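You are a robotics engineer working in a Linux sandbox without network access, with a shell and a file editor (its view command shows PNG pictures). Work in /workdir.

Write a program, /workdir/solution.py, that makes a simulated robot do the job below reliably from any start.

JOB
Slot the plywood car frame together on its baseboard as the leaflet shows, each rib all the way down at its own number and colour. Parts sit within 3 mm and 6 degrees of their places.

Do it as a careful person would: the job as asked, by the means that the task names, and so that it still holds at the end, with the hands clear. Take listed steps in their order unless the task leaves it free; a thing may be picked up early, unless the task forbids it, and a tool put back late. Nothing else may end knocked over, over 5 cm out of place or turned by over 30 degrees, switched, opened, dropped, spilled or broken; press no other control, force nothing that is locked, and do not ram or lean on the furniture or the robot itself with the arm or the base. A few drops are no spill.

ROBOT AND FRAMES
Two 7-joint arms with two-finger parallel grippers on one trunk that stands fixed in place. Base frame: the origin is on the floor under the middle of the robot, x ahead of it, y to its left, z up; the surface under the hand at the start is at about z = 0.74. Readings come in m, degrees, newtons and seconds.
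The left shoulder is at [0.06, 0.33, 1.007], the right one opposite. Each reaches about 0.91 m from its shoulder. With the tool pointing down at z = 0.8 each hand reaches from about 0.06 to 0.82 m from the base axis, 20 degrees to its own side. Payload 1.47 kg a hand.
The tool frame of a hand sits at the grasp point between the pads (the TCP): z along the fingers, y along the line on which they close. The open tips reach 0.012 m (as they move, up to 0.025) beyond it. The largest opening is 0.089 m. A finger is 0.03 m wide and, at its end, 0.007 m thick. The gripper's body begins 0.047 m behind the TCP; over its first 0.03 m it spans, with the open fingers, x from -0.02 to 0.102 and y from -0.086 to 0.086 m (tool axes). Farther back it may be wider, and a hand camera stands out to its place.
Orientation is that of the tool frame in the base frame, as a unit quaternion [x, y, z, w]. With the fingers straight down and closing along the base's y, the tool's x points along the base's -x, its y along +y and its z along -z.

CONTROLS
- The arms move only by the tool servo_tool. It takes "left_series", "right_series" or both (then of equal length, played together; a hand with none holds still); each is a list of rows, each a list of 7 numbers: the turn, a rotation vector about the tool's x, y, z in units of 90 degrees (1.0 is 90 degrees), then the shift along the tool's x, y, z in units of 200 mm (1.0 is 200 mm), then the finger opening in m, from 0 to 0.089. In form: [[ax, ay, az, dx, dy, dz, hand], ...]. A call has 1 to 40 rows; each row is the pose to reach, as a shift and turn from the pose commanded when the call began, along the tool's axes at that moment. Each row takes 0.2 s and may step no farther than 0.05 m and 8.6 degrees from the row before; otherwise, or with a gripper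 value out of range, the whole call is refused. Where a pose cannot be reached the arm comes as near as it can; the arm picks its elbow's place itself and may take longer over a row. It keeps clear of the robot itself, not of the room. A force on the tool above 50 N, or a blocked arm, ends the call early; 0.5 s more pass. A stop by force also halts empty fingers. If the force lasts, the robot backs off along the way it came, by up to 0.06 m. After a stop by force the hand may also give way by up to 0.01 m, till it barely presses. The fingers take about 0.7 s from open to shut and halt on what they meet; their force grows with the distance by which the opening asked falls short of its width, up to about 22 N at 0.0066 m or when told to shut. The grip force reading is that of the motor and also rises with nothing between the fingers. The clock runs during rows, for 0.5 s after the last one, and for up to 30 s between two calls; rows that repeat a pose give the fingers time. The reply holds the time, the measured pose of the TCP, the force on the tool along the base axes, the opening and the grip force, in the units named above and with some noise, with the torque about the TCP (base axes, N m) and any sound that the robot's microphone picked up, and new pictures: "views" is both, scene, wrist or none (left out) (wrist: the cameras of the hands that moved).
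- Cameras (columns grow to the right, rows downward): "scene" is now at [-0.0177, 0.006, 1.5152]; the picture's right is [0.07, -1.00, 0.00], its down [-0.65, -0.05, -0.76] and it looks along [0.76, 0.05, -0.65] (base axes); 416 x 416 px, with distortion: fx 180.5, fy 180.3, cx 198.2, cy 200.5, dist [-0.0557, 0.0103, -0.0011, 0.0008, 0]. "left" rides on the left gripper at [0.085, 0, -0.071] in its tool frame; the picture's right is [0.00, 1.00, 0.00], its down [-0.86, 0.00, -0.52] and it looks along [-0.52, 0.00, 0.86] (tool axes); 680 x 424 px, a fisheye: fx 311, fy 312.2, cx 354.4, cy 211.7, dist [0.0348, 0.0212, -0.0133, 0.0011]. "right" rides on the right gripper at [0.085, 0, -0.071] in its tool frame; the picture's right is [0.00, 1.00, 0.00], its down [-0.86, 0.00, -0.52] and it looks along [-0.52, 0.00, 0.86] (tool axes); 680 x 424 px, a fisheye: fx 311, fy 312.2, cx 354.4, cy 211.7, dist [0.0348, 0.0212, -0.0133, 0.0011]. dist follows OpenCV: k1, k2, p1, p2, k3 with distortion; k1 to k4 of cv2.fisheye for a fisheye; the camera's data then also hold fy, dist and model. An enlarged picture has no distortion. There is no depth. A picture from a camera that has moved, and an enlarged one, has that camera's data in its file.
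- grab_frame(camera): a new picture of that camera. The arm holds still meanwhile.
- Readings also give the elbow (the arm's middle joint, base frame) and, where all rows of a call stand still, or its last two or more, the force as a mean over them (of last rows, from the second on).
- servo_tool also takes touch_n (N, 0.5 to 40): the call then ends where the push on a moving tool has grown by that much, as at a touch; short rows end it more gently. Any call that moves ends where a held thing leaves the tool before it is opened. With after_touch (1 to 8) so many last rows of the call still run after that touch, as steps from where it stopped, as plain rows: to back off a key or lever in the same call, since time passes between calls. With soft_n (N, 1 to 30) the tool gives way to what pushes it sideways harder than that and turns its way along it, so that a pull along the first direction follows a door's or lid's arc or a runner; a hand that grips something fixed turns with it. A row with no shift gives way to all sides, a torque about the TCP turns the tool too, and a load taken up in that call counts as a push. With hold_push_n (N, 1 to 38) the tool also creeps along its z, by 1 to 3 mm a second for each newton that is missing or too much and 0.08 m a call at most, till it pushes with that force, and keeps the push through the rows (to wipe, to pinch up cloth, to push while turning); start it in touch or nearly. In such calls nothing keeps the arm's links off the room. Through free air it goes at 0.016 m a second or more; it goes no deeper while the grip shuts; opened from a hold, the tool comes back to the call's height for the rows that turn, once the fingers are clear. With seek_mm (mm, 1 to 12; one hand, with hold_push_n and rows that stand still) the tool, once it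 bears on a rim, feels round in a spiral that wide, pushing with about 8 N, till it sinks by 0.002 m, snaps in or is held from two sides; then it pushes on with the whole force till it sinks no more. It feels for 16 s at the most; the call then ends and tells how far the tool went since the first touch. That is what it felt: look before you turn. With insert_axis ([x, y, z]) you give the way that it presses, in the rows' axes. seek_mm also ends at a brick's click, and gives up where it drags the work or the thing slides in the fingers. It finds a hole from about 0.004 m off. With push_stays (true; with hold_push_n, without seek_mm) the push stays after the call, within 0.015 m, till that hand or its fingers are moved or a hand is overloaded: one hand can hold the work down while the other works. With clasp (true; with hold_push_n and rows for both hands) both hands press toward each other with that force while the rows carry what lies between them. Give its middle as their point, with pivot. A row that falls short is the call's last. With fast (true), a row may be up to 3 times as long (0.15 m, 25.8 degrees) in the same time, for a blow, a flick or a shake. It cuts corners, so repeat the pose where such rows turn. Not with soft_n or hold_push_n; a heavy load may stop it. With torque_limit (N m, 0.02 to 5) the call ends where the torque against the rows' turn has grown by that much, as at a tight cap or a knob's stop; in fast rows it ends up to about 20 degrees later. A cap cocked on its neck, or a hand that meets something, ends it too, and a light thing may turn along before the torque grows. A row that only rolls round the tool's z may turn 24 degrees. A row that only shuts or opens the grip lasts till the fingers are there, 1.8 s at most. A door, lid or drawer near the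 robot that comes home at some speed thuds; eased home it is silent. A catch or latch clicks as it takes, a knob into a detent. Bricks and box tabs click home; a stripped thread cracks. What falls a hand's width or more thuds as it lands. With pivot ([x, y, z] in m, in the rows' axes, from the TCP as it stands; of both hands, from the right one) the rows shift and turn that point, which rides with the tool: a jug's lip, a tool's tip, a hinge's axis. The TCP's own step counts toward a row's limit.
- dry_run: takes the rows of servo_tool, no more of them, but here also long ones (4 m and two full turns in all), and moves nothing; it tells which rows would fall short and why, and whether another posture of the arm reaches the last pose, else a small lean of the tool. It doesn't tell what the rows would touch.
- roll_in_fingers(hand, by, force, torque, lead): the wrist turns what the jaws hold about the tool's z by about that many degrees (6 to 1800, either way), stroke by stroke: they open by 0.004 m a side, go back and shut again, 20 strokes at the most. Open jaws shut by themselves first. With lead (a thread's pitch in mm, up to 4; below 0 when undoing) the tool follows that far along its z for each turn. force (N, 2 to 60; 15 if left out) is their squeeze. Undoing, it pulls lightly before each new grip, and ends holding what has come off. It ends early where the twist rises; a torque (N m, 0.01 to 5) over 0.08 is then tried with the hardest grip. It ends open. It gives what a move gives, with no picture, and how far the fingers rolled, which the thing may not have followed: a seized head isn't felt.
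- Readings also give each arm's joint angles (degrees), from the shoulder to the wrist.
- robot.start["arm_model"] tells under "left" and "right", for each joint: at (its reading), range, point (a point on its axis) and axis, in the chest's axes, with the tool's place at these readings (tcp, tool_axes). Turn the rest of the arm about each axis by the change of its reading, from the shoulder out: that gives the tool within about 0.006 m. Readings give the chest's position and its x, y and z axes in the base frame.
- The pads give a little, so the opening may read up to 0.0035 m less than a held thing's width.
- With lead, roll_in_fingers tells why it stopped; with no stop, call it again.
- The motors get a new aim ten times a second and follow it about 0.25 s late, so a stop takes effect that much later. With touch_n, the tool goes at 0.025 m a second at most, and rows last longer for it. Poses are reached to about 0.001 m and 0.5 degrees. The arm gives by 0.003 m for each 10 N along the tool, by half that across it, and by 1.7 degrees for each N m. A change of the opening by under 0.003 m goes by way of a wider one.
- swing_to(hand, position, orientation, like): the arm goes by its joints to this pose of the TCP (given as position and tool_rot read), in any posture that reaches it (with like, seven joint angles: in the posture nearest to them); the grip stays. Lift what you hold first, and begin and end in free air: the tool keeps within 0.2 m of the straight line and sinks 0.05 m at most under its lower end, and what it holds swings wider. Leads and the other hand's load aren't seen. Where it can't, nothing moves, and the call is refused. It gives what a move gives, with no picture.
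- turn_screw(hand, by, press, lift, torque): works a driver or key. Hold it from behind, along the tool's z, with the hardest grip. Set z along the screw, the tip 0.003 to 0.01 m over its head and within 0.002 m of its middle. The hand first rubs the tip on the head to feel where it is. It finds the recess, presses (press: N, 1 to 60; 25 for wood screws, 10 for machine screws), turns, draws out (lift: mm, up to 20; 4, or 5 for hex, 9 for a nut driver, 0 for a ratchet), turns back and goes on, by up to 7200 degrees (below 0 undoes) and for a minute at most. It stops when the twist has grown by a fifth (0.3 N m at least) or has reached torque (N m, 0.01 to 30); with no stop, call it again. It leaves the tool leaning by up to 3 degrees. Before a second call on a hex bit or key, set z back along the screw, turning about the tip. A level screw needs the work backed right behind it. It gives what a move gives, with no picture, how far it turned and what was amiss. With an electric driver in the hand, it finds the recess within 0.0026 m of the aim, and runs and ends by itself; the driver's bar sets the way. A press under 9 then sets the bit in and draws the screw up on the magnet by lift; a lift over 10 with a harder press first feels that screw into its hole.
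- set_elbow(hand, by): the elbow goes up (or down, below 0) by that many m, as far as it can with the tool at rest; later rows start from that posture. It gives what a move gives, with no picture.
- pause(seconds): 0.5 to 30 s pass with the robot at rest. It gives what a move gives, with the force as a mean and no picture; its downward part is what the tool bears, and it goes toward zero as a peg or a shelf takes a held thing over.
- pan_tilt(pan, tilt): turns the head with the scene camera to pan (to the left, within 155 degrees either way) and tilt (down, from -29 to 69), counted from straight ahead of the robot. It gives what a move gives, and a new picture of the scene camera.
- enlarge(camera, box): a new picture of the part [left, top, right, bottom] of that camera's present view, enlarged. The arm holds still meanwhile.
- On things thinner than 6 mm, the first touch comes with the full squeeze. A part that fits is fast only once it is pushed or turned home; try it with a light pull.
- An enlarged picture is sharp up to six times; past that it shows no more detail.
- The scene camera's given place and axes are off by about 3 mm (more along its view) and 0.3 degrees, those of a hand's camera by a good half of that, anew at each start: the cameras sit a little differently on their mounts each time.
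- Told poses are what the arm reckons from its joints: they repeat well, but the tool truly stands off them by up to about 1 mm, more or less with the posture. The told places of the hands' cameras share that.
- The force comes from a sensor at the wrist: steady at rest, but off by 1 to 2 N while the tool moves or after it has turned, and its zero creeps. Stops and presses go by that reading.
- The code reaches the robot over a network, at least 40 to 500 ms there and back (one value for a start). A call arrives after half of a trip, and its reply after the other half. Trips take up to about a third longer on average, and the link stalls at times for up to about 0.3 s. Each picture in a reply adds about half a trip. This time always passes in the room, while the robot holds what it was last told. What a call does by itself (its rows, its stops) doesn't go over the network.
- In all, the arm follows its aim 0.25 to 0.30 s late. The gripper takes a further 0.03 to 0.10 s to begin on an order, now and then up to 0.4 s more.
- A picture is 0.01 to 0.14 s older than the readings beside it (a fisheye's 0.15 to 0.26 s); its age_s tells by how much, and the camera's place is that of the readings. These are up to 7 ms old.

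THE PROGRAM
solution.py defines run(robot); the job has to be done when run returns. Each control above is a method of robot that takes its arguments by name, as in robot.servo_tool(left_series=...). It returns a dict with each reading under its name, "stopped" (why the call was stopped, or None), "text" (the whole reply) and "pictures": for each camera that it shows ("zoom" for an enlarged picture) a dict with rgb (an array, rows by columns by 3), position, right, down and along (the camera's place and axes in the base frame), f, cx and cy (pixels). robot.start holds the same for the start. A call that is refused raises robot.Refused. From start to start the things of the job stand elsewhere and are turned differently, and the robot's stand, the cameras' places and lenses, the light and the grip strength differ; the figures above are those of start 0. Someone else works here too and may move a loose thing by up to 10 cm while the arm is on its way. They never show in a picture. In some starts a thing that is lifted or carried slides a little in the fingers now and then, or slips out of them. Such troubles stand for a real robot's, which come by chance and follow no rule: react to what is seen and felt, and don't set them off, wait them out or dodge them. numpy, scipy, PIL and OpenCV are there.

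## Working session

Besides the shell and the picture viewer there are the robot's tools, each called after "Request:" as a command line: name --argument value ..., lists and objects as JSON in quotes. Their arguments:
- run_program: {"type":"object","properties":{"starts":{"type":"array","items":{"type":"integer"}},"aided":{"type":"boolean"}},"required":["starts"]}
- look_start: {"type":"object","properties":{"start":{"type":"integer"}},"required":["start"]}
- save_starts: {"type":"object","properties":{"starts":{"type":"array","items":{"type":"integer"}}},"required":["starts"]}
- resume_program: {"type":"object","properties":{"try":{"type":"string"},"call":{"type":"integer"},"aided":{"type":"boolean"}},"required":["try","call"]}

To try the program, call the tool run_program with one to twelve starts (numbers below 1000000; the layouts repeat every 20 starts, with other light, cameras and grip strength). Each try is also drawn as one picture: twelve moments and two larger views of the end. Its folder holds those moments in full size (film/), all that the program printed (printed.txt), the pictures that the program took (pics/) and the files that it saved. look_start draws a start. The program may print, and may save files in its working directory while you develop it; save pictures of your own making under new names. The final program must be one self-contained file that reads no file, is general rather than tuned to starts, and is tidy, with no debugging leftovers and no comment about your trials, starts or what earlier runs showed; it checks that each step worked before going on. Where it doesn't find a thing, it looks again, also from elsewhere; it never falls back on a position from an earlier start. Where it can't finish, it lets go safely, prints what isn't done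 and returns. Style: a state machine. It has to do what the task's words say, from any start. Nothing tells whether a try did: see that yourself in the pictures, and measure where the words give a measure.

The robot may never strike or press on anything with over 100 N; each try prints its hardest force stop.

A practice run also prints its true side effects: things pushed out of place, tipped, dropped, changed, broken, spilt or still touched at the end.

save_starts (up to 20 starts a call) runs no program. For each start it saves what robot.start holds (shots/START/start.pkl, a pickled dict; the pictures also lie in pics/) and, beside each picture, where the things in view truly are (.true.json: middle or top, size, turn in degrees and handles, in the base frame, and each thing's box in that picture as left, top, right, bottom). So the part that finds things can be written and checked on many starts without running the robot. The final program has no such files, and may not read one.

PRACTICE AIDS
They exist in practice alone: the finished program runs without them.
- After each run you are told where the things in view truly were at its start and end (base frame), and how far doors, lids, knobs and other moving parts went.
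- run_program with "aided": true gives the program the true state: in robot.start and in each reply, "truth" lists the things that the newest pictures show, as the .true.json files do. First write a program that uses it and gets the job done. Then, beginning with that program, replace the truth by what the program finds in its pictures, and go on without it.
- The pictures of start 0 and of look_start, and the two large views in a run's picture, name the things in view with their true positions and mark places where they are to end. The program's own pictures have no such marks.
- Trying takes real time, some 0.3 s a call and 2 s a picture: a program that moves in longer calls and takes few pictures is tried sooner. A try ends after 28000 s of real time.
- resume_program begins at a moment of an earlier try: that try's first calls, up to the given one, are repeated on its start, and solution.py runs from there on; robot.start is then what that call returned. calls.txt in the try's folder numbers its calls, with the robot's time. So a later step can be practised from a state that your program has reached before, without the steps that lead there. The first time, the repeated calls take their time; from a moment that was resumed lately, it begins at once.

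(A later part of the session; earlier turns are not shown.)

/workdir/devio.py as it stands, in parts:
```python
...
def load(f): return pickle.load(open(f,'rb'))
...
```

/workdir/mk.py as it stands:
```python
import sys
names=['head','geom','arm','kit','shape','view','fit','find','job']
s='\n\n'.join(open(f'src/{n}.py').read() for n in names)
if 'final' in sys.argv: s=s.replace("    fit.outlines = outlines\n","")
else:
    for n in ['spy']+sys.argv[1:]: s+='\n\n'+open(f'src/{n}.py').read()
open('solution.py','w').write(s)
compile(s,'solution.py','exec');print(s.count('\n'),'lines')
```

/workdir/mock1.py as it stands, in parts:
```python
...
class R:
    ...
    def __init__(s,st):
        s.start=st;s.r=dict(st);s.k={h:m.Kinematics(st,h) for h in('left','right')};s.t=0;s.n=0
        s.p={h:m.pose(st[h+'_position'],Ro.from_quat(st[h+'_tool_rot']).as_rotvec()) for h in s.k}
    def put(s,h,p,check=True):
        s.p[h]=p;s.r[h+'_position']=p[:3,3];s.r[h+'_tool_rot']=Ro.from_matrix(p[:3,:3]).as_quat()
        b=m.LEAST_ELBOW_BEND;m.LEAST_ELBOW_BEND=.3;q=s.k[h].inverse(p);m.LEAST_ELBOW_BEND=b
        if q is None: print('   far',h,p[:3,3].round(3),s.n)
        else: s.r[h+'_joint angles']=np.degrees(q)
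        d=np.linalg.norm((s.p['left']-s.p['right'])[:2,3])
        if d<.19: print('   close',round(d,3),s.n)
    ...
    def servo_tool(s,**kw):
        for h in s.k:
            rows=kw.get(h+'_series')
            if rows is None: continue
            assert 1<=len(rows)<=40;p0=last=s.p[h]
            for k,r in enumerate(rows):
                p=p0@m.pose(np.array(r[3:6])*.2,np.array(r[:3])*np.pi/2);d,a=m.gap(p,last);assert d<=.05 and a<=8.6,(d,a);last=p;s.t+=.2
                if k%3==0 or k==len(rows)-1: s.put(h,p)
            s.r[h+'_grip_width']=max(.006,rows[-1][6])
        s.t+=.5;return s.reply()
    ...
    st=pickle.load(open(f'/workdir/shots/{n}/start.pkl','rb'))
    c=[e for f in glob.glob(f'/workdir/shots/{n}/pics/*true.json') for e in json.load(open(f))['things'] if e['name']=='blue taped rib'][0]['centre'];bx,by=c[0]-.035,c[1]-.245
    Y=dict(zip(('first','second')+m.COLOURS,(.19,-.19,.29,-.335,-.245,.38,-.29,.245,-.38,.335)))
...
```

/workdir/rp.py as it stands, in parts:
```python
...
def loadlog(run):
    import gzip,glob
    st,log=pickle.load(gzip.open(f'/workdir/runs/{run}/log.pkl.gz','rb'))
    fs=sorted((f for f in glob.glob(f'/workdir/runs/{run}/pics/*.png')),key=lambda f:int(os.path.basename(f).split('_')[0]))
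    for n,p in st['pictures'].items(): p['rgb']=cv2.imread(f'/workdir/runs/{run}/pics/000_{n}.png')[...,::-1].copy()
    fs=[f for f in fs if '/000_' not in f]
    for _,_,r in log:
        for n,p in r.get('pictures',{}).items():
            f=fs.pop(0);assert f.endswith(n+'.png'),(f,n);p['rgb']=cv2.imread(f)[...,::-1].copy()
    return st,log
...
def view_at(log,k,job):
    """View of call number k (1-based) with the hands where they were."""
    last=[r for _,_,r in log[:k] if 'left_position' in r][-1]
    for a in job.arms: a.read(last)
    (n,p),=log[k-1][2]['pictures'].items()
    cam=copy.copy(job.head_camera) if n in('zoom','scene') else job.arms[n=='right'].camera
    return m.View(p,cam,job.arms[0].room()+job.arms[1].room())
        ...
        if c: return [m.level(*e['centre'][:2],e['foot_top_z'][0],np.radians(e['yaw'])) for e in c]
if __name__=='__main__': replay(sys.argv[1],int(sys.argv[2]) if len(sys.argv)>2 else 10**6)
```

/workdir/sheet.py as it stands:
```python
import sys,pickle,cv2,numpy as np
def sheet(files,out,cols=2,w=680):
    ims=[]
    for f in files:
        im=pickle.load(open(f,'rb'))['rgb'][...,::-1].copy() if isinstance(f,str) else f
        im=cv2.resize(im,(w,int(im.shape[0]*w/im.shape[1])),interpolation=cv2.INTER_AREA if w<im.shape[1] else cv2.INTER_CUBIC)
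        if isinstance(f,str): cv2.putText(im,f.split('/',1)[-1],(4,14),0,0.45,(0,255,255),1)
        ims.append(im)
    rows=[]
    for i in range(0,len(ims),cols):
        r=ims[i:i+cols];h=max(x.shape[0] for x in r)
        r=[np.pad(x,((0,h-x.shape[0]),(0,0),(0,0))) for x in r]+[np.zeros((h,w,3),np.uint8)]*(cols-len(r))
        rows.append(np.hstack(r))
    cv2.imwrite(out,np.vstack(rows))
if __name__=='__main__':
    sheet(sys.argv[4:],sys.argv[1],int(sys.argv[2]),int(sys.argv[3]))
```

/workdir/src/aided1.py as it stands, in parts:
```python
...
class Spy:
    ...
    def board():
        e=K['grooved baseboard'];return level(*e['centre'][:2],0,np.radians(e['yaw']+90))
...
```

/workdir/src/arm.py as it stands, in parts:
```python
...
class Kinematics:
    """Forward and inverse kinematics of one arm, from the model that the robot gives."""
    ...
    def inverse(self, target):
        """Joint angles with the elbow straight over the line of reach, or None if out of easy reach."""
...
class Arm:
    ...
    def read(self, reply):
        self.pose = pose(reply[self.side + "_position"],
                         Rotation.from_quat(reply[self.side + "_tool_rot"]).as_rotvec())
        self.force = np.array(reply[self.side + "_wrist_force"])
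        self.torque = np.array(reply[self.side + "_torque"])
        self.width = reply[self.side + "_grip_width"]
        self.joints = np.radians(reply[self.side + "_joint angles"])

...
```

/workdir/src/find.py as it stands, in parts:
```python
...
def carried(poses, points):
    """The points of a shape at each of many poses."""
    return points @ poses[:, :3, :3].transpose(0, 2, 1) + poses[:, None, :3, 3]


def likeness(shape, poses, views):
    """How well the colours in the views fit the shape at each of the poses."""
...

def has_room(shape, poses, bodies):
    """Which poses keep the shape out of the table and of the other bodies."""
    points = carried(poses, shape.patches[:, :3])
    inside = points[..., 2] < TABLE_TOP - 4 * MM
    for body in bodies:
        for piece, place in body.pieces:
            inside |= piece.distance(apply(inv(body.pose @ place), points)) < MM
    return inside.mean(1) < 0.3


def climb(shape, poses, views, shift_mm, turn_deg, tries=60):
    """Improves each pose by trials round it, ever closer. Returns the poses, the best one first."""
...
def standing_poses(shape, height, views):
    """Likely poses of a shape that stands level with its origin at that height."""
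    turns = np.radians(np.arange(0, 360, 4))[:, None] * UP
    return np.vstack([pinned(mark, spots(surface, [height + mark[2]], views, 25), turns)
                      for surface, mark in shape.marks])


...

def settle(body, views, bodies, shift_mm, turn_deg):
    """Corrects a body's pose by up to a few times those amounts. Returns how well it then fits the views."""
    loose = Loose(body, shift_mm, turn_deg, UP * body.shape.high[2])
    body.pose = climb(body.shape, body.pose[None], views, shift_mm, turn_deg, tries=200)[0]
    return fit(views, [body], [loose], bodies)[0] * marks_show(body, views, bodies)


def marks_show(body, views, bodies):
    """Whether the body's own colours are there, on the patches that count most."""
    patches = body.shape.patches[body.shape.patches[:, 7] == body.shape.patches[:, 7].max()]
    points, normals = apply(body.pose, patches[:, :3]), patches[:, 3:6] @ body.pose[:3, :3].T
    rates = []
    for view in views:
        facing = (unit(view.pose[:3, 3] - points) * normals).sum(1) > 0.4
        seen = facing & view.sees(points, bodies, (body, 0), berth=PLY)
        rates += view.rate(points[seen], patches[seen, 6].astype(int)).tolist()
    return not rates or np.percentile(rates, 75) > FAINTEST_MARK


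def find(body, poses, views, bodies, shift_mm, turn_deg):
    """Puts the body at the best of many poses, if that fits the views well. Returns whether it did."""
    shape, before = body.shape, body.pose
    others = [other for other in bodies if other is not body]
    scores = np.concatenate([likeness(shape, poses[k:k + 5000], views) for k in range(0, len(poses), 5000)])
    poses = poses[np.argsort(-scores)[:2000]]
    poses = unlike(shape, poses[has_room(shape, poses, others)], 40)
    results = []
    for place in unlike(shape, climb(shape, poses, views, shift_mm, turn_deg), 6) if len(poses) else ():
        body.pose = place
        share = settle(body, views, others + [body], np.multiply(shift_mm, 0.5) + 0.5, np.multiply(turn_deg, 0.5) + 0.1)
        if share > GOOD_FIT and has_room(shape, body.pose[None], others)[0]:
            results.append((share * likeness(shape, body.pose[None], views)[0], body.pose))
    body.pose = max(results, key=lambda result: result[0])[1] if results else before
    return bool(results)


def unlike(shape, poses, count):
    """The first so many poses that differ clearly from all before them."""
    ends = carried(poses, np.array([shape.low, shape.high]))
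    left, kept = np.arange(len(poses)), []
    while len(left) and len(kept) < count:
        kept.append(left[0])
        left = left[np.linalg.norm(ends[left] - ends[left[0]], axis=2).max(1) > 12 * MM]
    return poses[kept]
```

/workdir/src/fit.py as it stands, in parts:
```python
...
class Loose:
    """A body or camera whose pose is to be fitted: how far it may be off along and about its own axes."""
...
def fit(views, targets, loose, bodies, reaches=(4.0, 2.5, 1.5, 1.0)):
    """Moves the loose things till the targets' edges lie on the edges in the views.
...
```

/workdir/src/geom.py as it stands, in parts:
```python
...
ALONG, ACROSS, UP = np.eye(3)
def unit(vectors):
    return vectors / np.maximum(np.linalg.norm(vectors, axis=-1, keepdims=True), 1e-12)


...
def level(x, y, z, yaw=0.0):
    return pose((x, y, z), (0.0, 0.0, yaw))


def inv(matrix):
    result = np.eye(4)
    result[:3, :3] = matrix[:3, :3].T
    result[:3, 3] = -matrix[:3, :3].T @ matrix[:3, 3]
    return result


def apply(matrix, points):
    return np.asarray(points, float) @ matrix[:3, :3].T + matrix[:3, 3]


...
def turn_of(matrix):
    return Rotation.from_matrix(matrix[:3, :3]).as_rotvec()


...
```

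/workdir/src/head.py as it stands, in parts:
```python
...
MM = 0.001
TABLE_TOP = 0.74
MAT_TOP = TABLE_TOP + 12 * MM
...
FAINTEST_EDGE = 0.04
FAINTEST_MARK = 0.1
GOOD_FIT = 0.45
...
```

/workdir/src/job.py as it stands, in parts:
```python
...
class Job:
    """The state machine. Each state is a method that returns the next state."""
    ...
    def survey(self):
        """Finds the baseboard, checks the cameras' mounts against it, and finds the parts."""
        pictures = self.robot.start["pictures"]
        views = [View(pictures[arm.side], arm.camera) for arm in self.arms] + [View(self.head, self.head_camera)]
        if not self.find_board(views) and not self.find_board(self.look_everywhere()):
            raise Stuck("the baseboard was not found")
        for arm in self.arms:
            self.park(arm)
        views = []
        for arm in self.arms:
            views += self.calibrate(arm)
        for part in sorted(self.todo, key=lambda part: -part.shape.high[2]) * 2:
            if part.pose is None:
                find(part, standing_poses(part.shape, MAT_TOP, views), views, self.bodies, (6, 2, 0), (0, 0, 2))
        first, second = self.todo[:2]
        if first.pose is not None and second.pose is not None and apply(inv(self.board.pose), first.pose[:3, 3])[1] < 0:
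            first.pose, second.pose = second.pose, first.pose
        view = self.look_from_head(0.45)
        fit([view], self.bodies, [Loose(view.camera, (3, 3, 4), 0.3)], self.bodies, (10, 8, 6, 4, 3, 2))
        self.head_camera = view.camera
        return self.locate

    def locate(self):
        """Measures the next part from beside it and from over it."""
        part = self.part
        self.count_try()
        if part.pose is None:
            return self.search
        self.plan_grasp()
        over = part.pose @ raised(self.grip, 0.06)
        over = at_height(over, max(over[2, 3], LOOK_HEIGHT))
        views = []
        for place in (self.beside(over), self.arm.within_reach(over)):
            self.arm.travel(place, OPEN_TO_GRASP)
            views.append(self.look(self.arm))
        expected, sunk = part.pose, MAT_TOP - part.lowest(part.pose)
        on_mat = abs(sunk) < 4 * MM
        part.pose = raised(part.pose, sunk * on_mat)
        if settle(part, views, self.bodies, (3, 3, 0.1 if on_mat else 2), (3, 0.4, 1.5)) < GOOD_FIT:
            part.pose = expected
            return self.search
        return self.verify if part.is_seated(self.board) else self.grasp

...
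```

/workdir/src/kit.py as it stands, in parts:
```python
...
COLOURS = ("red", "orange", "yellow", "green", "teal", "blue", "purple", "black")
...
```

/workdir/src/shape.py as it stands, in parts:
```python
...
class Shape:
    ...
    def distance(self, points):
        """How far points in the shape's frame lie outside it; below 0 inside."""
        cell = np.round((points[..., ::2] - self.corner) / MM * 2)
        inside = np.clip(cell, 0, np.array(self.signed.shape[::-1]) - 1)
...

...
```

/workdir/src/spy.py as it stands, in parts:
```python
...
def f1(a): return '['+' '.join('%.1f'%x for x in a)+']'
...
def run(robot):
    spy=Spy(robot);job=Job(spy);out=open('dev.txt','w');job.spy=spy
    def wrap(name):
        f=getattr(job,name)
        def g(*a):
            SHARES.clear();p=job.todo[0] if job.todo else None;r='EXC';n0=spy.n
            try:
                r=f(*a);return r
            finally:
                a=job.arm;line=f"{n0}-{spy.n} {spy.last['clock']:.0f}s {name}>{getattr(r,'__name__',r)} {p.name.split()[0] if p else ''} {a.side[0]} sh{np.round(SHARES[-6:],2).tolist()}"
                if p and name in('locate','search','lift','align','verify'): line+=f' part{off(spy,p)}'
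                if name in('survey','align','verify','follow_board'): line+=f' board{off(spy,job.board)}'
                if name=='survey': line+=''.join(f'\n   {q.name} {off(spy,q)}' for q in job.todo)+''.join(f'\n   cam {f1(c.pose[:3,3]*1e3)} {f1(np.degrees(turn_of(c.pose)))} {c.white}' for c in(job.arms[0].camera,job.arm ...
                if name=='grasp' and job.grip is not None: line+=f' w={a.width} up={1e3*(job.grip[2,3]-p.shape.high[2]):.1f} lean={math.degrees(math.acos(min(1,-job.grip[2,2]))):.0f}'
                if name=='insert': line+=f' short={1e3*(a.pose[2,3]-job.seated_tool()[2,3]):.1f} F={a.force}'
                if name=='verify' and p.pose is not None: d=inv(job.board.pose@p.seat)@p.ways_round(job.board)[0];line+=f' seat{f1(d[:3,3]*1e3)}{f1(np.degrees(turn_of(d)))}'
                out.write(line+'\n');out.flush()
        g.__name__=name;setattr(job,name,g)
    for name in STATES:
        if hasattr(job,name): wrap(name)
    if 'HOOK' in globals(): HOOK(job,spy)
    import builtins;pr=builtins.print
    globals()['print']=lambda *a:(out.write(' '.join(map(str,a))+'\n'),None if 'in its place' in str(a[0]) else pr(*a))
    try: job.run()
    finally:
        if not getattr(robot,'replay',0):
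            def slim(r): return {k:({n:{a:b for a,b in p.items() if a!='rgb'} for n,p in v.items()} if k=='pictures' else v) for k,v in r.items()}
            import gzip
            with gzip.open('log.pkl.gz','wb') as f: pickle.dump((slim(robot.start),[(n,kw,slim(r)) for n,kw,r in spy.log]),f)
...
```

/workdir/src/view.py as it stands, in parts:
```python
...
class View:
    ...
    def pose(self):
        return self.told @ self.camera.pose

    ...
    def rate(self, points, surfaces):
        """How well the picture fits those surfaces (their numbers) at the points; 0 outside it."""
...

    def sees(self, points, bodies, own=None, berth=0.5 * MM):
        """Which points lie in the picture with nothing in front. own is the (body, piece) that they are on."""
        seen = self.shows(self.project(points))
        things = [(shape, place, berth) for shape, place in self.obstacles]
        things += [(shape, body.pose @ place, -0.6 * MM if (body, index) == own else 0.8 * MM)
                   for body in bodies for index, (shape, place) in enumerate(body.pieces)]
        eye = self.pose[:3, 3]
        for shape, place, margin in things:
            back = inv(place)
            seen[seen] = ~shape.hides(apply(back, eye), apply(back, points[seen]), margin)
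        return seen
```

```bash
cd /workdir; for s in 6 5; do echo == $s; grep -n -A40 "green" runs/017_start$s/dev.txt | tail -14 | cut -c1-190; head -14 runs/017_start$s/dev.txt; done; echo; grep purple runs/017_start2/dev.txt | cut -c1-200
```

```text
== 6
39-108-114 184s align>insert red l sh[0.78, 0.81, 0.77, 0.76] part[-0.8 1.3 -0.9 -0.3 -1.8] board[0.7 0.7 -0.2 -0.4 0.0]
40-114-115 191s insert>release red l sh[] short=1.0 F=[-0.5  0.3 -0.1]
41-115-117 194s release>verify red l sh[]
42-The red rib is in its place.
43-117-120 195s verify>locate red l sh[0.85, 0.79] part[-1.2 2.1 -0.9 -0.3 0.4] board[0.2 1.4 -0.9 -0.4 0.0] seat[0.6 -0.2 -0.4][0.2 -0.3 0.1]
44-120-125 200s locate>grasp orange r sh[0.7] part[1.0 2.1 0.5 0.2 0.2]
45-125-127 206s grasp>lift orange r sh[] w=0.006 up=7.4 lean=0
46-127-129 210s lift>carry orange r sh[0.88] part[-0.4 0.9 -0.8 0.4 0.3]
47-129-130 212s carry>align orange r sh[]
--
66:167-167 257s locate>search green r sh[] partNone
67:167-189 286s search>EXC green r sh[0.29, 0.3, 0.29, 0.31, 0.29, 0.15] partNone
68:Not finished, because the green rib was not found. Not in place: green rib, teal rib, blue rib, purple rib, black rib.
69:189-191 297s give_up>None green r sh[]
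0-27 39s survey>locate first l sh[0.37, 0.37, 0.44, 0.0, 0.0, 0.0] board[-1.2 0.5 -0.1 0.2 0.1]
   first side profile [-1.6 1.8 -0.8 0.0 0.0]
   second side profile [-0.9 0.1 -0.8 0.2 0.1]
   red rib None
   orange rib [-0.0 1.4 0.2 0.2 0.0]
   yellow rib [-0.3 1.1 -0.2 0.1 0.0]
   green rib None
   teal rib [-0.2 0.3 -1.4 1.1 0.0]
   blue rib [-0.3 1.1 -0.7 -0.1 0.0]
   purple rib [0.1 0.6 -0.4 -0.8 0.0]
   black rib None
   cam [0.8 0.8 -4.9] [0.2 -0.1 0.4] [170.3109  165.26968 148.28279]
   cam [-1.4 1.3 -1.7] [-0.3 0.1 -0.2] [185.70398 181.59827 167.10068]
   cam [-0.1 -3.2 1.2] [0.2 -0.3 -0.1] [250. 248. 239.]
== 5
39-108-114 192s align>insert red l sh[0.84, 0.78, 0.84, 0.8] part[-1.6 -2.1 1.3 -0.5 -1.0] board[-0.5 -1.7 -0.6 -0.4 0.0]
40-114-115 198s insert>release red l sh[] short=0.1 F=[ 0.  -0.5  0.3]
41-115-117 201s release>verify red l sh[]
42-The red rib is in its place.
43-117-120 202s verify>locate red l sh[0.85, 0.82] part[-2.2 -1.8 -0.4 -0.6 -0.5] board[-0.6 -1.1 -0.5 -0.3 0.0] seat[0.3 0.5 -0.5][0.5 -0.1 -0.3]
44-120-125 209s locate>grasp orange r sh[0.8] part[-1.5 1.2 0.5 0.1 0.1]
45-125-127 215s grasp>lift orange r sh[] w=0.006 up=9.2 lean=0
46-127-129 218s lift>carry orange r sh[0.79] part[-1.7 0.3 1.0 0.0 0.3]
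47-129-130 221s carry>align orange r sh[]
--
62:163-163 264s locate>search green r sh[] partNone
63:163-185 295s search>EXC green r sh[0.31, 0.31, 0.32, 0.33, 0.14, 0.15] partNone
64:Not finished, because the green rib was not found. Not in place: green rib, teal rib, blue rib, purple rib, black rib.
65:185-187 306s give_up>None green r sh[]
0-27 40s survey>locate first l sh[0.36, 0.36, 0.0, 0.0, 0.0, 0.29] board[-2.4 0.4 -0.1 0.2 0.1]
   first side profile [-2.0 0.3 -1.2 -0.3 0.1]
   second side profile [-2.3 0.6 -1.3 0.2 0.2]
   red rib None
   orange rib [-1.7 1.0 0.2 0.1 0.0]
   yellow rib [-1.7 1.0 0.1 0.1 0.0]
   green rib None
   teal rib [-1.7 0.8 -0.5 0.1 0.0]
   blue rib [-0.8 -0.9 -1.7 -0.3 0.0]
   purple rib [-1.6 0.7 -0.1 0.2 0.1]
   black rib None
   cam [3.1 2.5 -1.5] [0.1 -0.1 0.3] [159.22197 156.22043 149.19884]
   cam [-0.6 2.5 1.5] [0.2 0.1 -0.3] [201.20047 196.66931 187.43958]
   cam [-0.2 0.1 -2.4] [-0.1 0.0 -0.1] [228. 220. 218.]

   purple rib [0.1 1.0 -0.1 -0.1 0.0]
209-214 431s locate>grasp purple r sh[0.94] part[0.5 1.3 0.5 0.0 0.2]
214-216 438s grasp>lift purple r sh[] w=0.0059 up=-2.9 lean=25
216-217 441s lift>EXC purple r sh[] part[9.5 1.3 0.5 0.0 0.2]
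217-219 444s recover>search purple r sh[]
219-228 457s search>locate purple r sh[0.91, 0.91, 0.91, 0.91, 0.15, 0.12] part[0.3 1.1 0.3 0.1 0.1]
228-233 470s locate>grasp purple r sh[0.88] part[0.4 1.1 0.5 0.1 0.1]
233-235 477s grasp>lift purple r sh[] w=0.0059 up=-1.8 lean=25
235-237 480s lift>carry purple r sh[0.56] part[-2.9 0.4 18.9 0.3 -0.8]
237-238 485s carry>align purple r sh[]
238-240 485s align>EXC purple r sh[0.74, 0.42, 0.41] part[-0.0 2.9 2.0 0.3 -0.4] board[0.5 1.4 0.2 0.0 0.0]
Trouble: the purple rib is not in the fingers as expected.
240-241 488s recover>carry purple r sh[]
241-242 489s carry>align purple r sh[]
242-244 489s align>EXC purple r sh[0.72, 0.43, 0.45] part[0.1 3.2 2.7 0.3 0.8] board[0.6 1.6 0.1 0.0 0.0]
Trouble: the purple rib is not in the fingers as expected.
244-245 492s recover>carry purple r sh[]
245-246 494s carry>align purple r sh[]
246-258 506s align>EXC purple r sh[0.68, 0.78, 0.67, 0.76, 0.69, 0.78] part[0.0 0.9 1.4 0.3 1.3] board[1.0 1.7 -0.1 -0.0 0.0]
Trouble: the purple rib did not come to rest over its slots.
258-259 507s recover>carry purple r sh[]
259-260 508s carry>align purple r sh[]
260-272 520s align>EXC purple r sh[0.69, 0.79, 0.67, 0.82, 0.68, 0.82] part[-0.9 0.7 0.6 -0.2 -0.6] board[0.9 1.5 -0.0 -0.0 0.0]
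Trouble: the purple rib did not come to rest over its slots.
272-273 521s recover>carry purple r sh[]
273-274 523s carry>align purple r sh[]
274-286 534s align>EXC purple r sh[0.69, 0.86, 0.7, 0.83, 0.69, 0.82] part[-0.3 -0.3 -0.3 0.1 -0.3] board[0.7 1.5 -0.1 -0.0 0.0]
Trouble: the purple rib did not come to rest over its slots.
286-287 536s recover>carry purple r sh[]
287-288 537s carry>align purple r sh[]
288-300 549s align>EXC purple r sh[0.68, 0.83, 0.68, 0.83, 0.68, 0.85] part[0.4 0.5 1.1 -0.2 0.4] board[0.7 1.6 -0.1 -0.0 0.0]
Trouble: the purple rib did not come to rest over its slots.
300-301 550s recover>carry purple r sh[]
301-302 551s carry>align purple r sh[]
302-314 563s align>EXC purple r sh[0.7, 0.83, 0.69, 0.82, 0.67, 0.84] part[0.3 0.8 0.4 0.3 -0.7] board[0.9 1.3 0.1 -0.0 0.0]
Trouble: the purple rib did not come to rest over its slots.
314-315 564s recover>carry purple r sh[]
315-316 566s carry>align purple r sh[]
316-328 578s align>EXC purple r sh[0.67, 0.8, 0.66, 0.84, 0.65, 0.85] part[-0.4 1.0 1.6 -0.2 0.2] board[0.8 1.4 -0.1 -0.0 0.0]
Trouble: the purple rib did not come to rest over its slots.
328-328 578s recover>EXC purple r sh[]
Not finished, because too many tries have failed. Not in place: purple rib, black rib.
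328-334 596s give_up>None purple r sh[]
```

```bash
cd /workdir; sed -i "s/if not getattr(robot,'replay',0):/if type(robot).__name__!='R':/" src/spy.py; sed -n 233,260p runs/017_start2/calls.txt | tr '\n' ';'; ls runs/017_start2/pics | grep png | tail -75 | head -30 | tr '\n' ' '
```

```text
233 470.0 s grab_frame;234 475.2 s servo_tool;235 476.7 s servo_tool;236 480.3 s servo_tool;237 480.7 s grab_frame;238 485.3 s servo_tool;239 485.8 s grab_frame;240 486.5 s enlarge;241 488.2 s servo_tool;242 489.4 s servo_tool;243 490.0 s grab_frame;244 490.6 s enlarge;245 492.3 s servo_tool;246 493.8 s servo_tool;247 494.3 s grab_frame;248 494.9 s enlarge;249 496.9 s servo_tool;250 497.4 s grab_frame;251 498.1 s enlarge;252 499.8 s servo_tool;253 500.2 s grab_frame;254 501.0 s enlarge;255 502.7 s servo_tool;256 503.1 s grab_frame;257 503.8 s enlarge;258 505.6 s servo_tool;259 506.8 s servo_tool;260 508.4 s servo_tool;209_right.png 211_right.png 212_zoom.png 220_right.png 221_zoom.png 224_left.png 226_left.png 231_left.png 233_left.png 234_zoom.png 236_left.png 237_zoom.png 245_left.png 246_zoom.png 249_right.png 251_right.png 259_right.png 261_right.png 264_right.png 266_right.png 270_right.png 272_right.png 276_right.png 278_right.png 279_zoom.png 282_right.png 283_zoom.png 287_right.png 288_zoom.png 290_right.png 
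```

```bash
cd /workdir; python - <<'E'
import cv2,json
from sheet import sheet
fs=['272_right','276_right','278_right','279_zoom','287_right','288_zoom']
sheet([cv2.imread(f'runs/017_start2/pics/{f}.png') for f in fs],'v/a.png',3,560)
import glob
for f in sorted(glob.glob('runs/017_start2/pics/*right.json'))[-30:-14]:
    d=json.load(open(f));print(f[-14:],d['position'],d['along'])
E
```

```text
266_right.json [0.5059, -0.1822, 1.0428] [0.3642, -0.3682, -0.8555]
270_right.json [0.6245, -0.2935, 1.017] [-0.1116, 0.002, -0.9938]
272_right.json [0.6243, -0.223, 1.017] [-0.1116, 0.002, -0.9938]
276_right.json [0.6234, -0.2234, 1.0559] [-0.1049, 0.0031, -0.9945]
278_right.json [0.5961, 0.2568, 1.0589] [-0.1053, 0.0035, -0.9945]
282_right.json [0.5974, 0.2562, 1.0587] [-0.1051, 0.0036, -0.9945]
287_right.json [0.5875, 0.2447, 1.0584] [-0.1051, 0.0048, -0.9945]
290_right.json [0.5982, 0.2514, 1.0554] [-0.1617, 0.0014, -0.9869]
293_right.json [0.5994, 0.2507, 1.0554] [-0.1679, 0.0027, -0.9858]
296_right.json [0.5993, 0.2508, 1.0552] [-0.1682, 0.0026, -0.9858]
301_right.json [0.5904, 0.2336, 1.074] [-0.2091, 0.0038, -0.9779]
304_right.json [0.596, 0.2399, 1.0738] [-0.2075, 0.0054, -0.9783]
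307_right.json [0.5962, 0.2407, 1.0739] [-0.1998, 0.0057, -0.9798]
311_right.json [0.5963, 0.2407, 1.0738] [-0.2, 0.0069, -0.9797]
316_right.json [0.5856, 0.2326, 1.0771] [-0.1801, 0.0061, -0.9836]
319_right.json [0.5944, 0.2454, 1.0768] [-0.1712, 0.0006, -0.9853]
```

View /workdir/v/a.png

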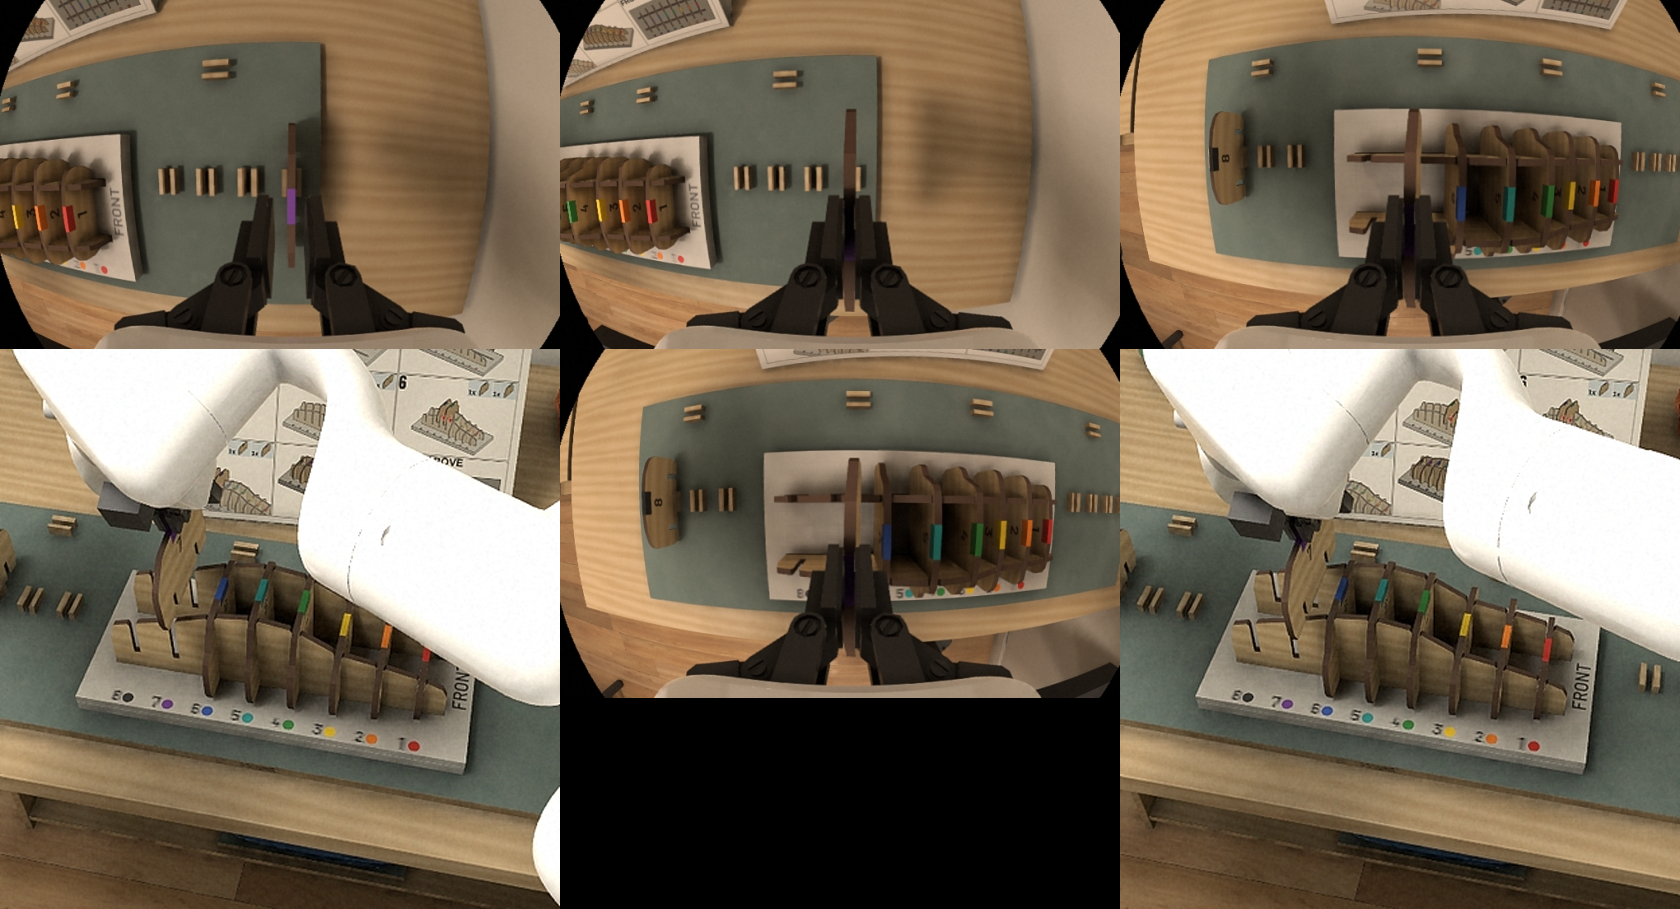

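```bash
cd /workdir; cat > sv.py <<'E'
"""Offline survey on a run's saved pictures."""
from rp import *
import json,glob,time
from scipy.spatial.transform import Rotation as Ro
def picfiles(run): return sorted((f[:-4] for f in glob.glob(f'/workdir/runs/{run}/pics/*.png')),key=lambda f:int(os.path.basename(f).split('_')[0]))
def pic(f):
    d=json.load(open(f+'.json'));d['rgb']=cv2.imread(f+'.png')[...,::-1].copy();return d
class M:
    class Refused(Exception):pass
    def __init__(s,run):
        s.n=int(run.split('start')[1]);s.start=st=pickle.load(open(f'/workdir/shots/{s.n}/start.pkl','rb'));s.r=dict(st);s.fs=[f for f in picfiles(run) if '/000_' not in f]
        s.k={h:m.Kinematics(st,h) for h in('left','right')};s.p={h:m.pose(st[h+'_position'],Ro.from_quat(st[h+'_tool_rot']).as_rotvec()) for h in s.k}
    def put(s,h,p):
        s.p[h]=p;s.r[h+'_position']=p[:3,3];s.r[h+'_tool_rot']=Ro.from_matrix(p[:3,:3]).as_quat();q=s.k[h].inverse(p)
        if q is not None:s.r[h+'_joint angles']=np.degrees(q)
        return dict(s.r,stopped=None,text='')
    def swing_to(s,hand,position,orientation,like): return s.put(hand,m.pose(position,Ro.from_quat(orientation).as_rotvec()))
    def servo_tool(s,**kw):
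        h='left' if 'left_series' in kw else 'right';r=kw[h+'_series'][-1];s.r[h+'_grip_width']=r[6]
        return s.put(h,s.p[h]@m.pose(np.array(r[3:6])*.2,np.array(r[:3])*np.pi/2))
    def grab_frame(s,camera): return dict(pictures={camera:pic(s.fs.pop(0))})
    def enlarge(s,camera,box): return dict(pictures={'zoom':pic(s.fs.pop(0))})
def truth(n):
    c=[e for f in glob.glob(f'/workdir/shots/{n}/pics/*true.json') for e in json.load(open(f))['things'] if e['name']=='blue taped rib'][0]['centre'];bx,by=c[0]-.035,c[1]-.245
    Y=dict(zip(('first','second')+m.COLOURS,(.19,-.19,.29,-.335,-.245,.38,-.29,.245,-.38,.335)))
    return {n:m.level(bx+.153,by+Y[n],.752,-np.pi/2) if n in('first','second') else m.level(bx+.035,by+Y[n],.752) for n in Y}
if __name__=='__main__':
  for run in sys.argv[1:]:
    r=M(run);j=m.Job(r);T=truth(r.n);t=time.time();rec={}
    _f=m.find
    def f(b,*a):
        m.SHARES.clear();x=_f(b,*a);rec[getattr(b,'name','board')]=np.round(sorted(m.SHARES)[::-1],2).tolist();return x
    m.find=f;j.survey();m.find=_f;print(run,round(time.time()-t))
    for p in j.todo:
        n=p.name.split()[0];print('  ',n,None if p.pose is None else m.f1((p.pose-T[n])[:3,3]*1e3),rec.get(p.name))
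E
python - <<'E'
def sub(f,a,b,n=1):
    s=open(f).read();assert s.count(a)>=1,(f,a);open(f,'w').write(s.replace(a,b) if n==0 else s.replace(a,b,n))
s=open('src/find.py').read()
a=s.index("def settle(");b=s.index("def unlike(")
s=s[:a]+'''def settle(body, views, bodies, shift_mm, turn_deg):
    """Corrects a body's pose by up to a few times those amounts. Returns how well it then fits the views."""
    loose = Loose(body, shift_mm, turn_deg, UP * body.shape.high[2])
    body.pose = climb(body.shape, body.pose[None], views, shift_mm, turn_deg, tries=200)[0]
    return fit(views, [body], [loose], bodies)[0]


def wrong_colour(body, views, bodies):
    """Whether another colour shows on the patches that should show the body's own."""
    patches = body.shape.patches[body.shape.patches[:, 6] < len(COLOURS)]
    points, normals = apply(body.pose, patches[:, :3]), patches[:, 3:6] @ body.pose[:3, :3].T
    votes = 0
    for view in views:
        seen = ((unit(view.pose[:3, 3] - points) * normals).sum(1) > 0.4) & view.sees(points, bodies, (body, 0))
        rates = view.rate(points[seen], np.arange(len(COLOURS))[:, None])
        votes += np.where(rates.argmax(0) == patches[seen, 6], 1, -1) @ (rates.max(0) > FAINTEST_MARK)
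    return votes < 0


def guesses(body, poses, views, bodies, shift_mm, turn_deg):
    """The few poses, from many, at which the colours in the views fit the body best."""
    shape = body.shape
    scores = np.concatenate([likeness(shape, poses[k:k + 5000], views) for k in range(0, len(poses), 5000)])
    poses = poses[np.argsort(-scores)[:2000]]
    poses = unlike(shape, poses[has_room(body, poses, bodies)], 40)
    return unlike(shape, climb(shape, poses, views, shift_mm, turn_deg), 6) if len(poses) else poses


def find(body, poses, views, bodies, shift_mm, turn_deg):
    """Puts the body at the best of many poses, if that fits the views well. Returns whether it did."""
    before, results = body.pose, []
    bodies = [other for other in bodies if other is not body] + [body]
    for place in guesses(body, poses, views, bodies, shift_mm, turn_deg):
        body.pose = place
        share = settle(body, views, bodies, np.multiply(shift_mm, 0.5) + 0.5, np.multiply(turn_deg, 0.5) + 0.1)
        if share > GOOD_FIT and has_room(body, body.pose[None], bodies)[0] and not wrong_colour(body, views, bodies):
            results.append((share * likeness(body.shape, body.pose[None], views)[0], body.pose))
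    body.pose = max(results, key=lambda result: result[0])[1] if results else before
    return bool(results)


'''+s[b:]
s=s.replace('''def has_room(shape, poses, bodies):
    """Which poses keep the shape out of the table and of the other bodies."""
    points = carried(poses, shape.patches[:, :3])
    inside = points[..., 2] < TABLE_TOP - 4 * MM
    for body in bodies:
        for piece, place in body.pieces:
            inside |= piece.distance(apply(inv(body.pose @ place), points)) < MM
''','''def has_room(body, poses, bodies):
    """Which poses keep the body out of the table and of the other bodies."""
    points = carried(poses, body.shape.patches[:, :3])
    inside = points[..., 2] < TABLE_TOP - 4 * MM
    for other in (other for other in bodies if other is not body):
        for shape, place in other.pieces:
            inside |= shape.distance(apply(inv(other.pose @ place), points)) < MM
''')
open('src/find.py','w').write(s)
sub('src/head.py','FAINTEST_MARK = 0.1','FAINTEST_MARK = 0.35')
sub('src/view.py',', berth=0.5 * MM):','):');sub('src/view.py','(shape, place, berth)','(shape, place, 0.5 * MM)')
sub('src/job.py','''        for part in sorted(self.todo, key=lambda part: -part.shape.high[2]) * 2:
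            if part.pose is None:
                find(part, standing_poses(part.shape, MAT_TOP, views), views, self.bodies, (6, 2, 0), (0, 0, 2))
''','''        likely = []
        for part in self.todo:  # rough poses of all come first, since the parts hide one another
            poses = standing_poses(part.shape, MAT_TOP, views)
            likely.append(guesses(part, poses, views, self.bodies, (6, 2, 0), (0, 0, 2)))
            part.pose = next(iter(likely[-1]), None)
        for part, poses in zip(self.todo, likely):
            if part.pose is not None and not find(part, poses, views, self.bodies, (3, 1, 0), (0, 0, 1)):
                part.pose = None
''')
sub('src/job.py','''        if settle(part, views, self.bodies, (3, 3, 0.1 if on_mat else 2), (3, 0.4, 1.5)) < GOOD_FIT:
''','''        share = settle(part, views, self.bodies, (3, 3, 0.1 if on_mat else 2), (3, 0.4, 1.5))
        if share < GOOD_FIT or wrong_colour(part, views, self.bodies):
''')
E
python mk.py; (python sv.py 017_start5 017_start6 017_start4 017_start2 > /tmp/a.txt &  python sv.py 017_start8 017_start10 017_start13 017_start19 > /tmp/b.txt; wait); cat /tmp/a.txt /tmp/b.txt
```

```text
1326 lines
017_start5 24
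   first [-2.0 0.4 -0.7] [0.62, 0.41, 0.39]
   second [-2.5 0.6 -0.8] [0.56, 0.38]
   red None [0.39, 0.36]
   orange [-1.7 1.0 -0.3] [0.71, 0.7, 0.37, 0.19]
   yellow [-1.7 1.0 -0.4] [0.65, 0.65, 0.3, 0.19, 0.16]
   green None [0.38, 0.37, 0.16, 0.15]
   teal [-1.7 0.8 -0.5] [0.66, 0.65, 0.34, 0.15, 0.11, 0.11]
   blue [-0.8 -0.9 -1.7] [0.5, 0.5, 0.19, 0.18, 0.17]
   purple [-1.6 0.7 -0.7] [0.83, 0.82, 0.15, 0.13]
   black None [0.41, 0.4, 0.11, 0.11, 0.1, 0.08]
017_start6 25
   first [-1.6 1.8 -0.3] [0.62, 0.4, 0.39, 0.17]
   second [-0.8 0.2 -0.3] [0.6, 0.43]
   red None [0.42, 0.36]
   orange [0.1 0.7 -0.1] [0.51, 0.5]
   yellow [-0.3 1.1 -0.7] [0.62, 0.62, 0.19, 0.17, 0.17, 0.14]
   green None [0.36, 0.36, 0.17, 0.16]
   teal [-0.2 0.3 -1.4] [0.6, 0.6, 0.21, 0.12, 0.1, 0.08]
   blue [-0.3 1.1 -0.7] [0.58, 0.57, 0.22, 0.2]
   purple [0.1 0.5 -0.9] [0.65, 0.65, 0.29, 0.14, 0.14, 0.13]
   black None [0.44, 0.43, 0.09, 0.09, 0.09, 0.05]
017_start4 25
   first [0.8 1.6 -0.3] [0.73, 0.46]
   second [0.3 0.7 -0.6] [0.68, 0.46, 0.46, 0.18]
   red [0.6 1.1 -0.4] [0.66, 0.65]
   orange [0.8 0.4 -0.4] [0.88, 0.88]
   yellow [0.8 0.2 -0.9] [0.81, 0.81, 0.29, 0.22, 0.21, 0.19]
   green [0.3 1.1 -0.4] [0.75, 0.75, 0.24, 0.19, 0.16]
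   teal [0.8 0.1 -1.0] [0.85, 0.85, 0.16, 0.13, 0.11, 0.1]
   blue [0.7 1.2 -0.5] [0.7, 0.7, 0.16, 0.15, 0.12]
   purple [0.9 0.2 -1.1] [0.89, 0.89, 0.23, 0.18, 0.13, 0.13]
   black [0.4 1.1 -0.3] [0.69, 0.69, 0.1, 0.1, 0.08, 0.08]
017_start2 27
   first [-0.7 2.0 -0.3] [0.74, 0.45, 0.27]
   second [-0.3 1.2 -0.1] [0.77, 0.52]
   red [-0.7 1.9 -0.3] [0.61, 0.61]
   orange [0.0 1.1 -0.4] [0.91, 0.91]
   yellow [-0.1 1.1 -0.7] [0.84, 0.84, 0.16]
   green [-0.9 1.9 -0.5] [0.8, 0.8, 0.18, 0.15, 0.14]
   teal [0.0 1.0 -0.5] [0.88, 0.88, 0.24, 0.14, 0.13]
   blue [-0.7 2.1 -0.4] [0.87, 0.87]
   purple [0.0 0.9 -0.6] [0.88, 0.88, 0.14, 0.13, 0.09]
   black [-0.8 1.9 -0.4] [0.71, 0.71, 0.1, 0.09, 0.09, 0.07]
017_start8 25
   first [-0.9 -0.9 0.1] [0.82, 0.56, 0.49, 0.17]
   second [-0.9 -0.5 -0.2] [0.78, 0.44]
   red [-0.8 -1.2 -0.2] [0.49, 0.48, 0.19, 0.17]
   orange [-0.3 -0.3 -0.1] [0.86, 0.85, 0.16, 0.11]
   yellow [-0.5 -0.4 -0.2] [0.84, 0.84, 0.32, 0.3, 0.17]
   green [-0.7 -1.0 -0.6] [0.74, 0.74, 0.32, 0.22, 0.21]
   teal [-0.3 -0.5 -0.2] [0.83, 0.83, 0.17, 0.17, 0.11, 0.11]
   blue [-0.8 -1.1 -0.3] [0.83, 0.83, 0.29, 0.23, 0.21]
   purple [-0.4 -0.4 -0.2] [0.88, 0.88, 0.21, 0.14, 0.11]
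   black [-0.7 -1.2 -0.1] [0.63, 0.63, 0.12, 0.11, 0.09, 0.09]
017_start10 24
   first [0.1 1.2 -0.6] [0.75, 0.5]
   second [0.1 0.4 -0.1] [0.73, 0.36, 0.31, 0.19]
   red [-0.1 1.2 -0.4] [0.71, 0.7, 0.12, 0.0]
   orange [0.3 0.7 -0.2] [0.89, 0.89, 0.0]
   yellow [0.1 0.8 -0.5] [0.83, 0.82, 0.33, 0.22]
   green [0.1 1.2 -0.5] [0.78, 0.78, 0.25, 0.16, 0.12]
   teal [0.1 0.5 -0.5] [0.82, 0.82, 0.16, 0.16, 0.13, 0.11]
   blue [0.1 1.5 -0.6] [0.85, 0.85, 0.32, 0.22]
   purple [0.2 0.6 -0.5] [0.88, 0.88, 0.14, 0.12, 0.12, 0.11]
   black [-0.0 1.3 -0.4] [0.69, 0.69, 0.16, 0.15, 0.15, 0.13]
017_start13 26
   first [0.2 0.3 -0.3] [0.72, 0.46, 0.28]
   second [0.2 1.1 -0.5] [0.8, 0.57, 0.51, 0.19]
   red [0.5 -0.4 -0.5] [0.65, 0.65]
   orange [0.9 1.0 -0.5] [0.83, 0.83, 0.12]
   yellow [0.6 0.9 -0.5] [0.83, 0.83, 0.23, 0.23]
   green [0.4 -0.2 -1.0] [0.71, 0.7, 0.2, 0.15]
   teal [0.5 0.8 -0.8] [0.83, 0.83, 0.15, 0.14, 0.14]
   blue [0.3 0.1 -0.5] [0.74, 0.74, 0.28, 0.26]
   purple [0.9 1.1 -0.9] [0.85, 0.85, 0.16, 0.09, 0.08]
   black [0.4 -0.2 -0.6] [0.66, 0.66, 0.13, 0.12, 0.12, 0.08]
017_start19 29
   first [-1.1 1.2 -0.1] [0.76, 0.56, 0.35]
   second [-0.7 0.0 -0.2] [0.62, 0.45, 0.35]
   red [-2.1 -0.0 -0.5] [0.6, 0.6]
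   orange [-0.5 0.2 -0.4] [0.86, 0.86, 0.16, 0.13]
   yellow [-0.5 0.0 -0.3] [0.85, 0.84, 0.32, 0.29, 0.21]
   green [-1.8 -0.0 -0.2] [0.71, 0.71, 0.17, 0.16, 0.13, 0.13]
   teal [-0.4 0.2 -0.3] [0.86, 0.86, 0.16, 0.13, 0.12, 0.12]
   blue [-1.8 0.2 -0.5] [0.74, 0.74, 0.35, 0.29, 0.28]
   purple [-0.6 0.2 -0.5] [0.86, 0.86, 0.28, 0.12, 0.12]
   black [-2.1 0.1 -0.3] [0.65, 0.64, 0.1, 0.07, 0.05, 0.05]
```

```bash
cd /workdir; cat > t15.py <<'E'
from sv import *
for run in sys.argv[1:]:
    r=M(run);j=m.Job(r);T=truth(r.n);V=[]
    _l=j.look;j.look=lambda a:(V.append(_l(a)),V[-1])[1]
    j.survey()
    for p in j.todo: p.pose=T[p.name.split()[0]]
    j.board.pose=m.level(*(T['blue'][:2,3]-(.035,.245)),.772)
    print(run,open(f'runs/{run}/calls.txt').read().split('\n')[5:9])
    for v in V:
        c=v.camera=copy.copy(v.camera);c.pose=np.eye(4)
        sh=m.fit([v],j.bodies,[m.Loose(c,3,.3)],j.bodies,(8,6,4,3,2,1.5,1,1))
        print('  age',v.data['age_s'],m.f1(c.pose[:3,3]*1e3),np.degrees(m.turn_of(c.pose)),np.round(sh,1))
E
python t15.py 017_start6 017_start2
```

```text
017_start6 ['6 13.9 s servo_tool', '7 14.0 s grab_frame', '8 16.2 s servo_tool', '9 16.2 s grab_frame']
  age 0.177 [-0.6 -0.4 -7.2] [-0.   -0.22 -0.14] [0.8 0.9 0.  0.6 0.  0.  0.7 0.  0.8 0.  0.8]
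  age 0.203 [0.3 -0.3 -6.3] [-0.15 -0.22 -0.18] [0.9 0.8 0.9 0.2 0.  0.  0.6 0.  0.8 0.  0.3]
  age 0.182 [2.8 0.6 -6.6] [ 0.24 -0.06 -0.02] [0.9 0.8 0.5 0.4 0.  0.9 0.7 0.8 0.8 0.  0.6]
  age 0.174 [2.2 1.3 -6.1] [ 0.28 -0.15  0.57] [0.9 0.8 0.5 0.7 0.1 0.8 0.7 0.6 0.9 0.7 0.8]
  age 0.219 [-0.8 1.5 -2.9] [-0.31 -0.02 -0.06] [0.8 0.  0.9 0.  0.9 0.6 0.  0.9 0.  0.9 0. ]
  age 0.211 [-0.5 2.5 -1.1] [-0.31 -0.11 -0.08] [0.9 0.9 0.9 0.  0.7 0.9 0.  0.9 0.  0.7 0. ]
  age 0.233 [0.3 2.2 -2.9] [-0.03  0.02 -0.  ] [0.9 0.7 0.7 0.  0.8 0.9 0.6 0.8 0.9 0.9 0.5]
  age 0.216 [-0.2 2.3 -3.2] [-0.04 -0.05 -0.07] [0.9 0.5 0.9 0.  0.8 0.8 0.6 0.8 0.8 0.9 0.4]
017_start2 ['6 16.7 s servo_tool', '7 17.2 s grab_frame', '8 20.0 s servo_tool', '9 20.4 s grab_frame']
  age 0.219 [-1.5 -0.8 -2.1] [-0.06 -0.21  0.43] [0.8 0.9 0.  0.6 0.  0.  0.8 0.  0.8 0.  0.8]
  age 0.243 [-1.0 -1.3 -1.8] [-0.07 -0.23  0.44] [0.9 0.9 0.9 0.1 0.  0.  0.6 0.  0.8 0.  0.3]
  age 0.216 [2.0 -0.2 -1.5] [ 0.05 -0.11  0.46] [0.9 0.7 0.7 0.4 0.  0.9 0.9 0.8 0.8 0.  0.7]
  age 0.24 [1.7 0.7 -1.3] [ 0.03 -0.06  0.48] [1.  0.8 0.6 0.7 0.6 0.9 0.8 0.8 0.9 0.7 0.9]
  age 0.242 [0.5 1.9 -0.6] [-0.02 -0.01 -0.05] [0.8 0.  0.8 0.  0.9 0.6 0.  0.8 0.  0.9 0. ]
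  age 0.259 [0.8 1.7 -0.4] [-0.07 -0.06 -0.06] [0.9 0.9 0.9 0.  0.8 0.9 0.  0.9 0.  0.8 0. ]
  age 0.249 [2.1 1.5 -0.9] [0.06 0.03 0.01] [0.9 0.7 0.7 0.  0.8 0.9 0.6 0.8 0.9 0.9 0.4]
  age 0.233 [2.1 1.3 -1.3] [ 0.07 -0.    0.07] [0.9 0.6 0.8 0.  0.8 0.7 0.6 0.8 0.9 0.9 0.5]
```

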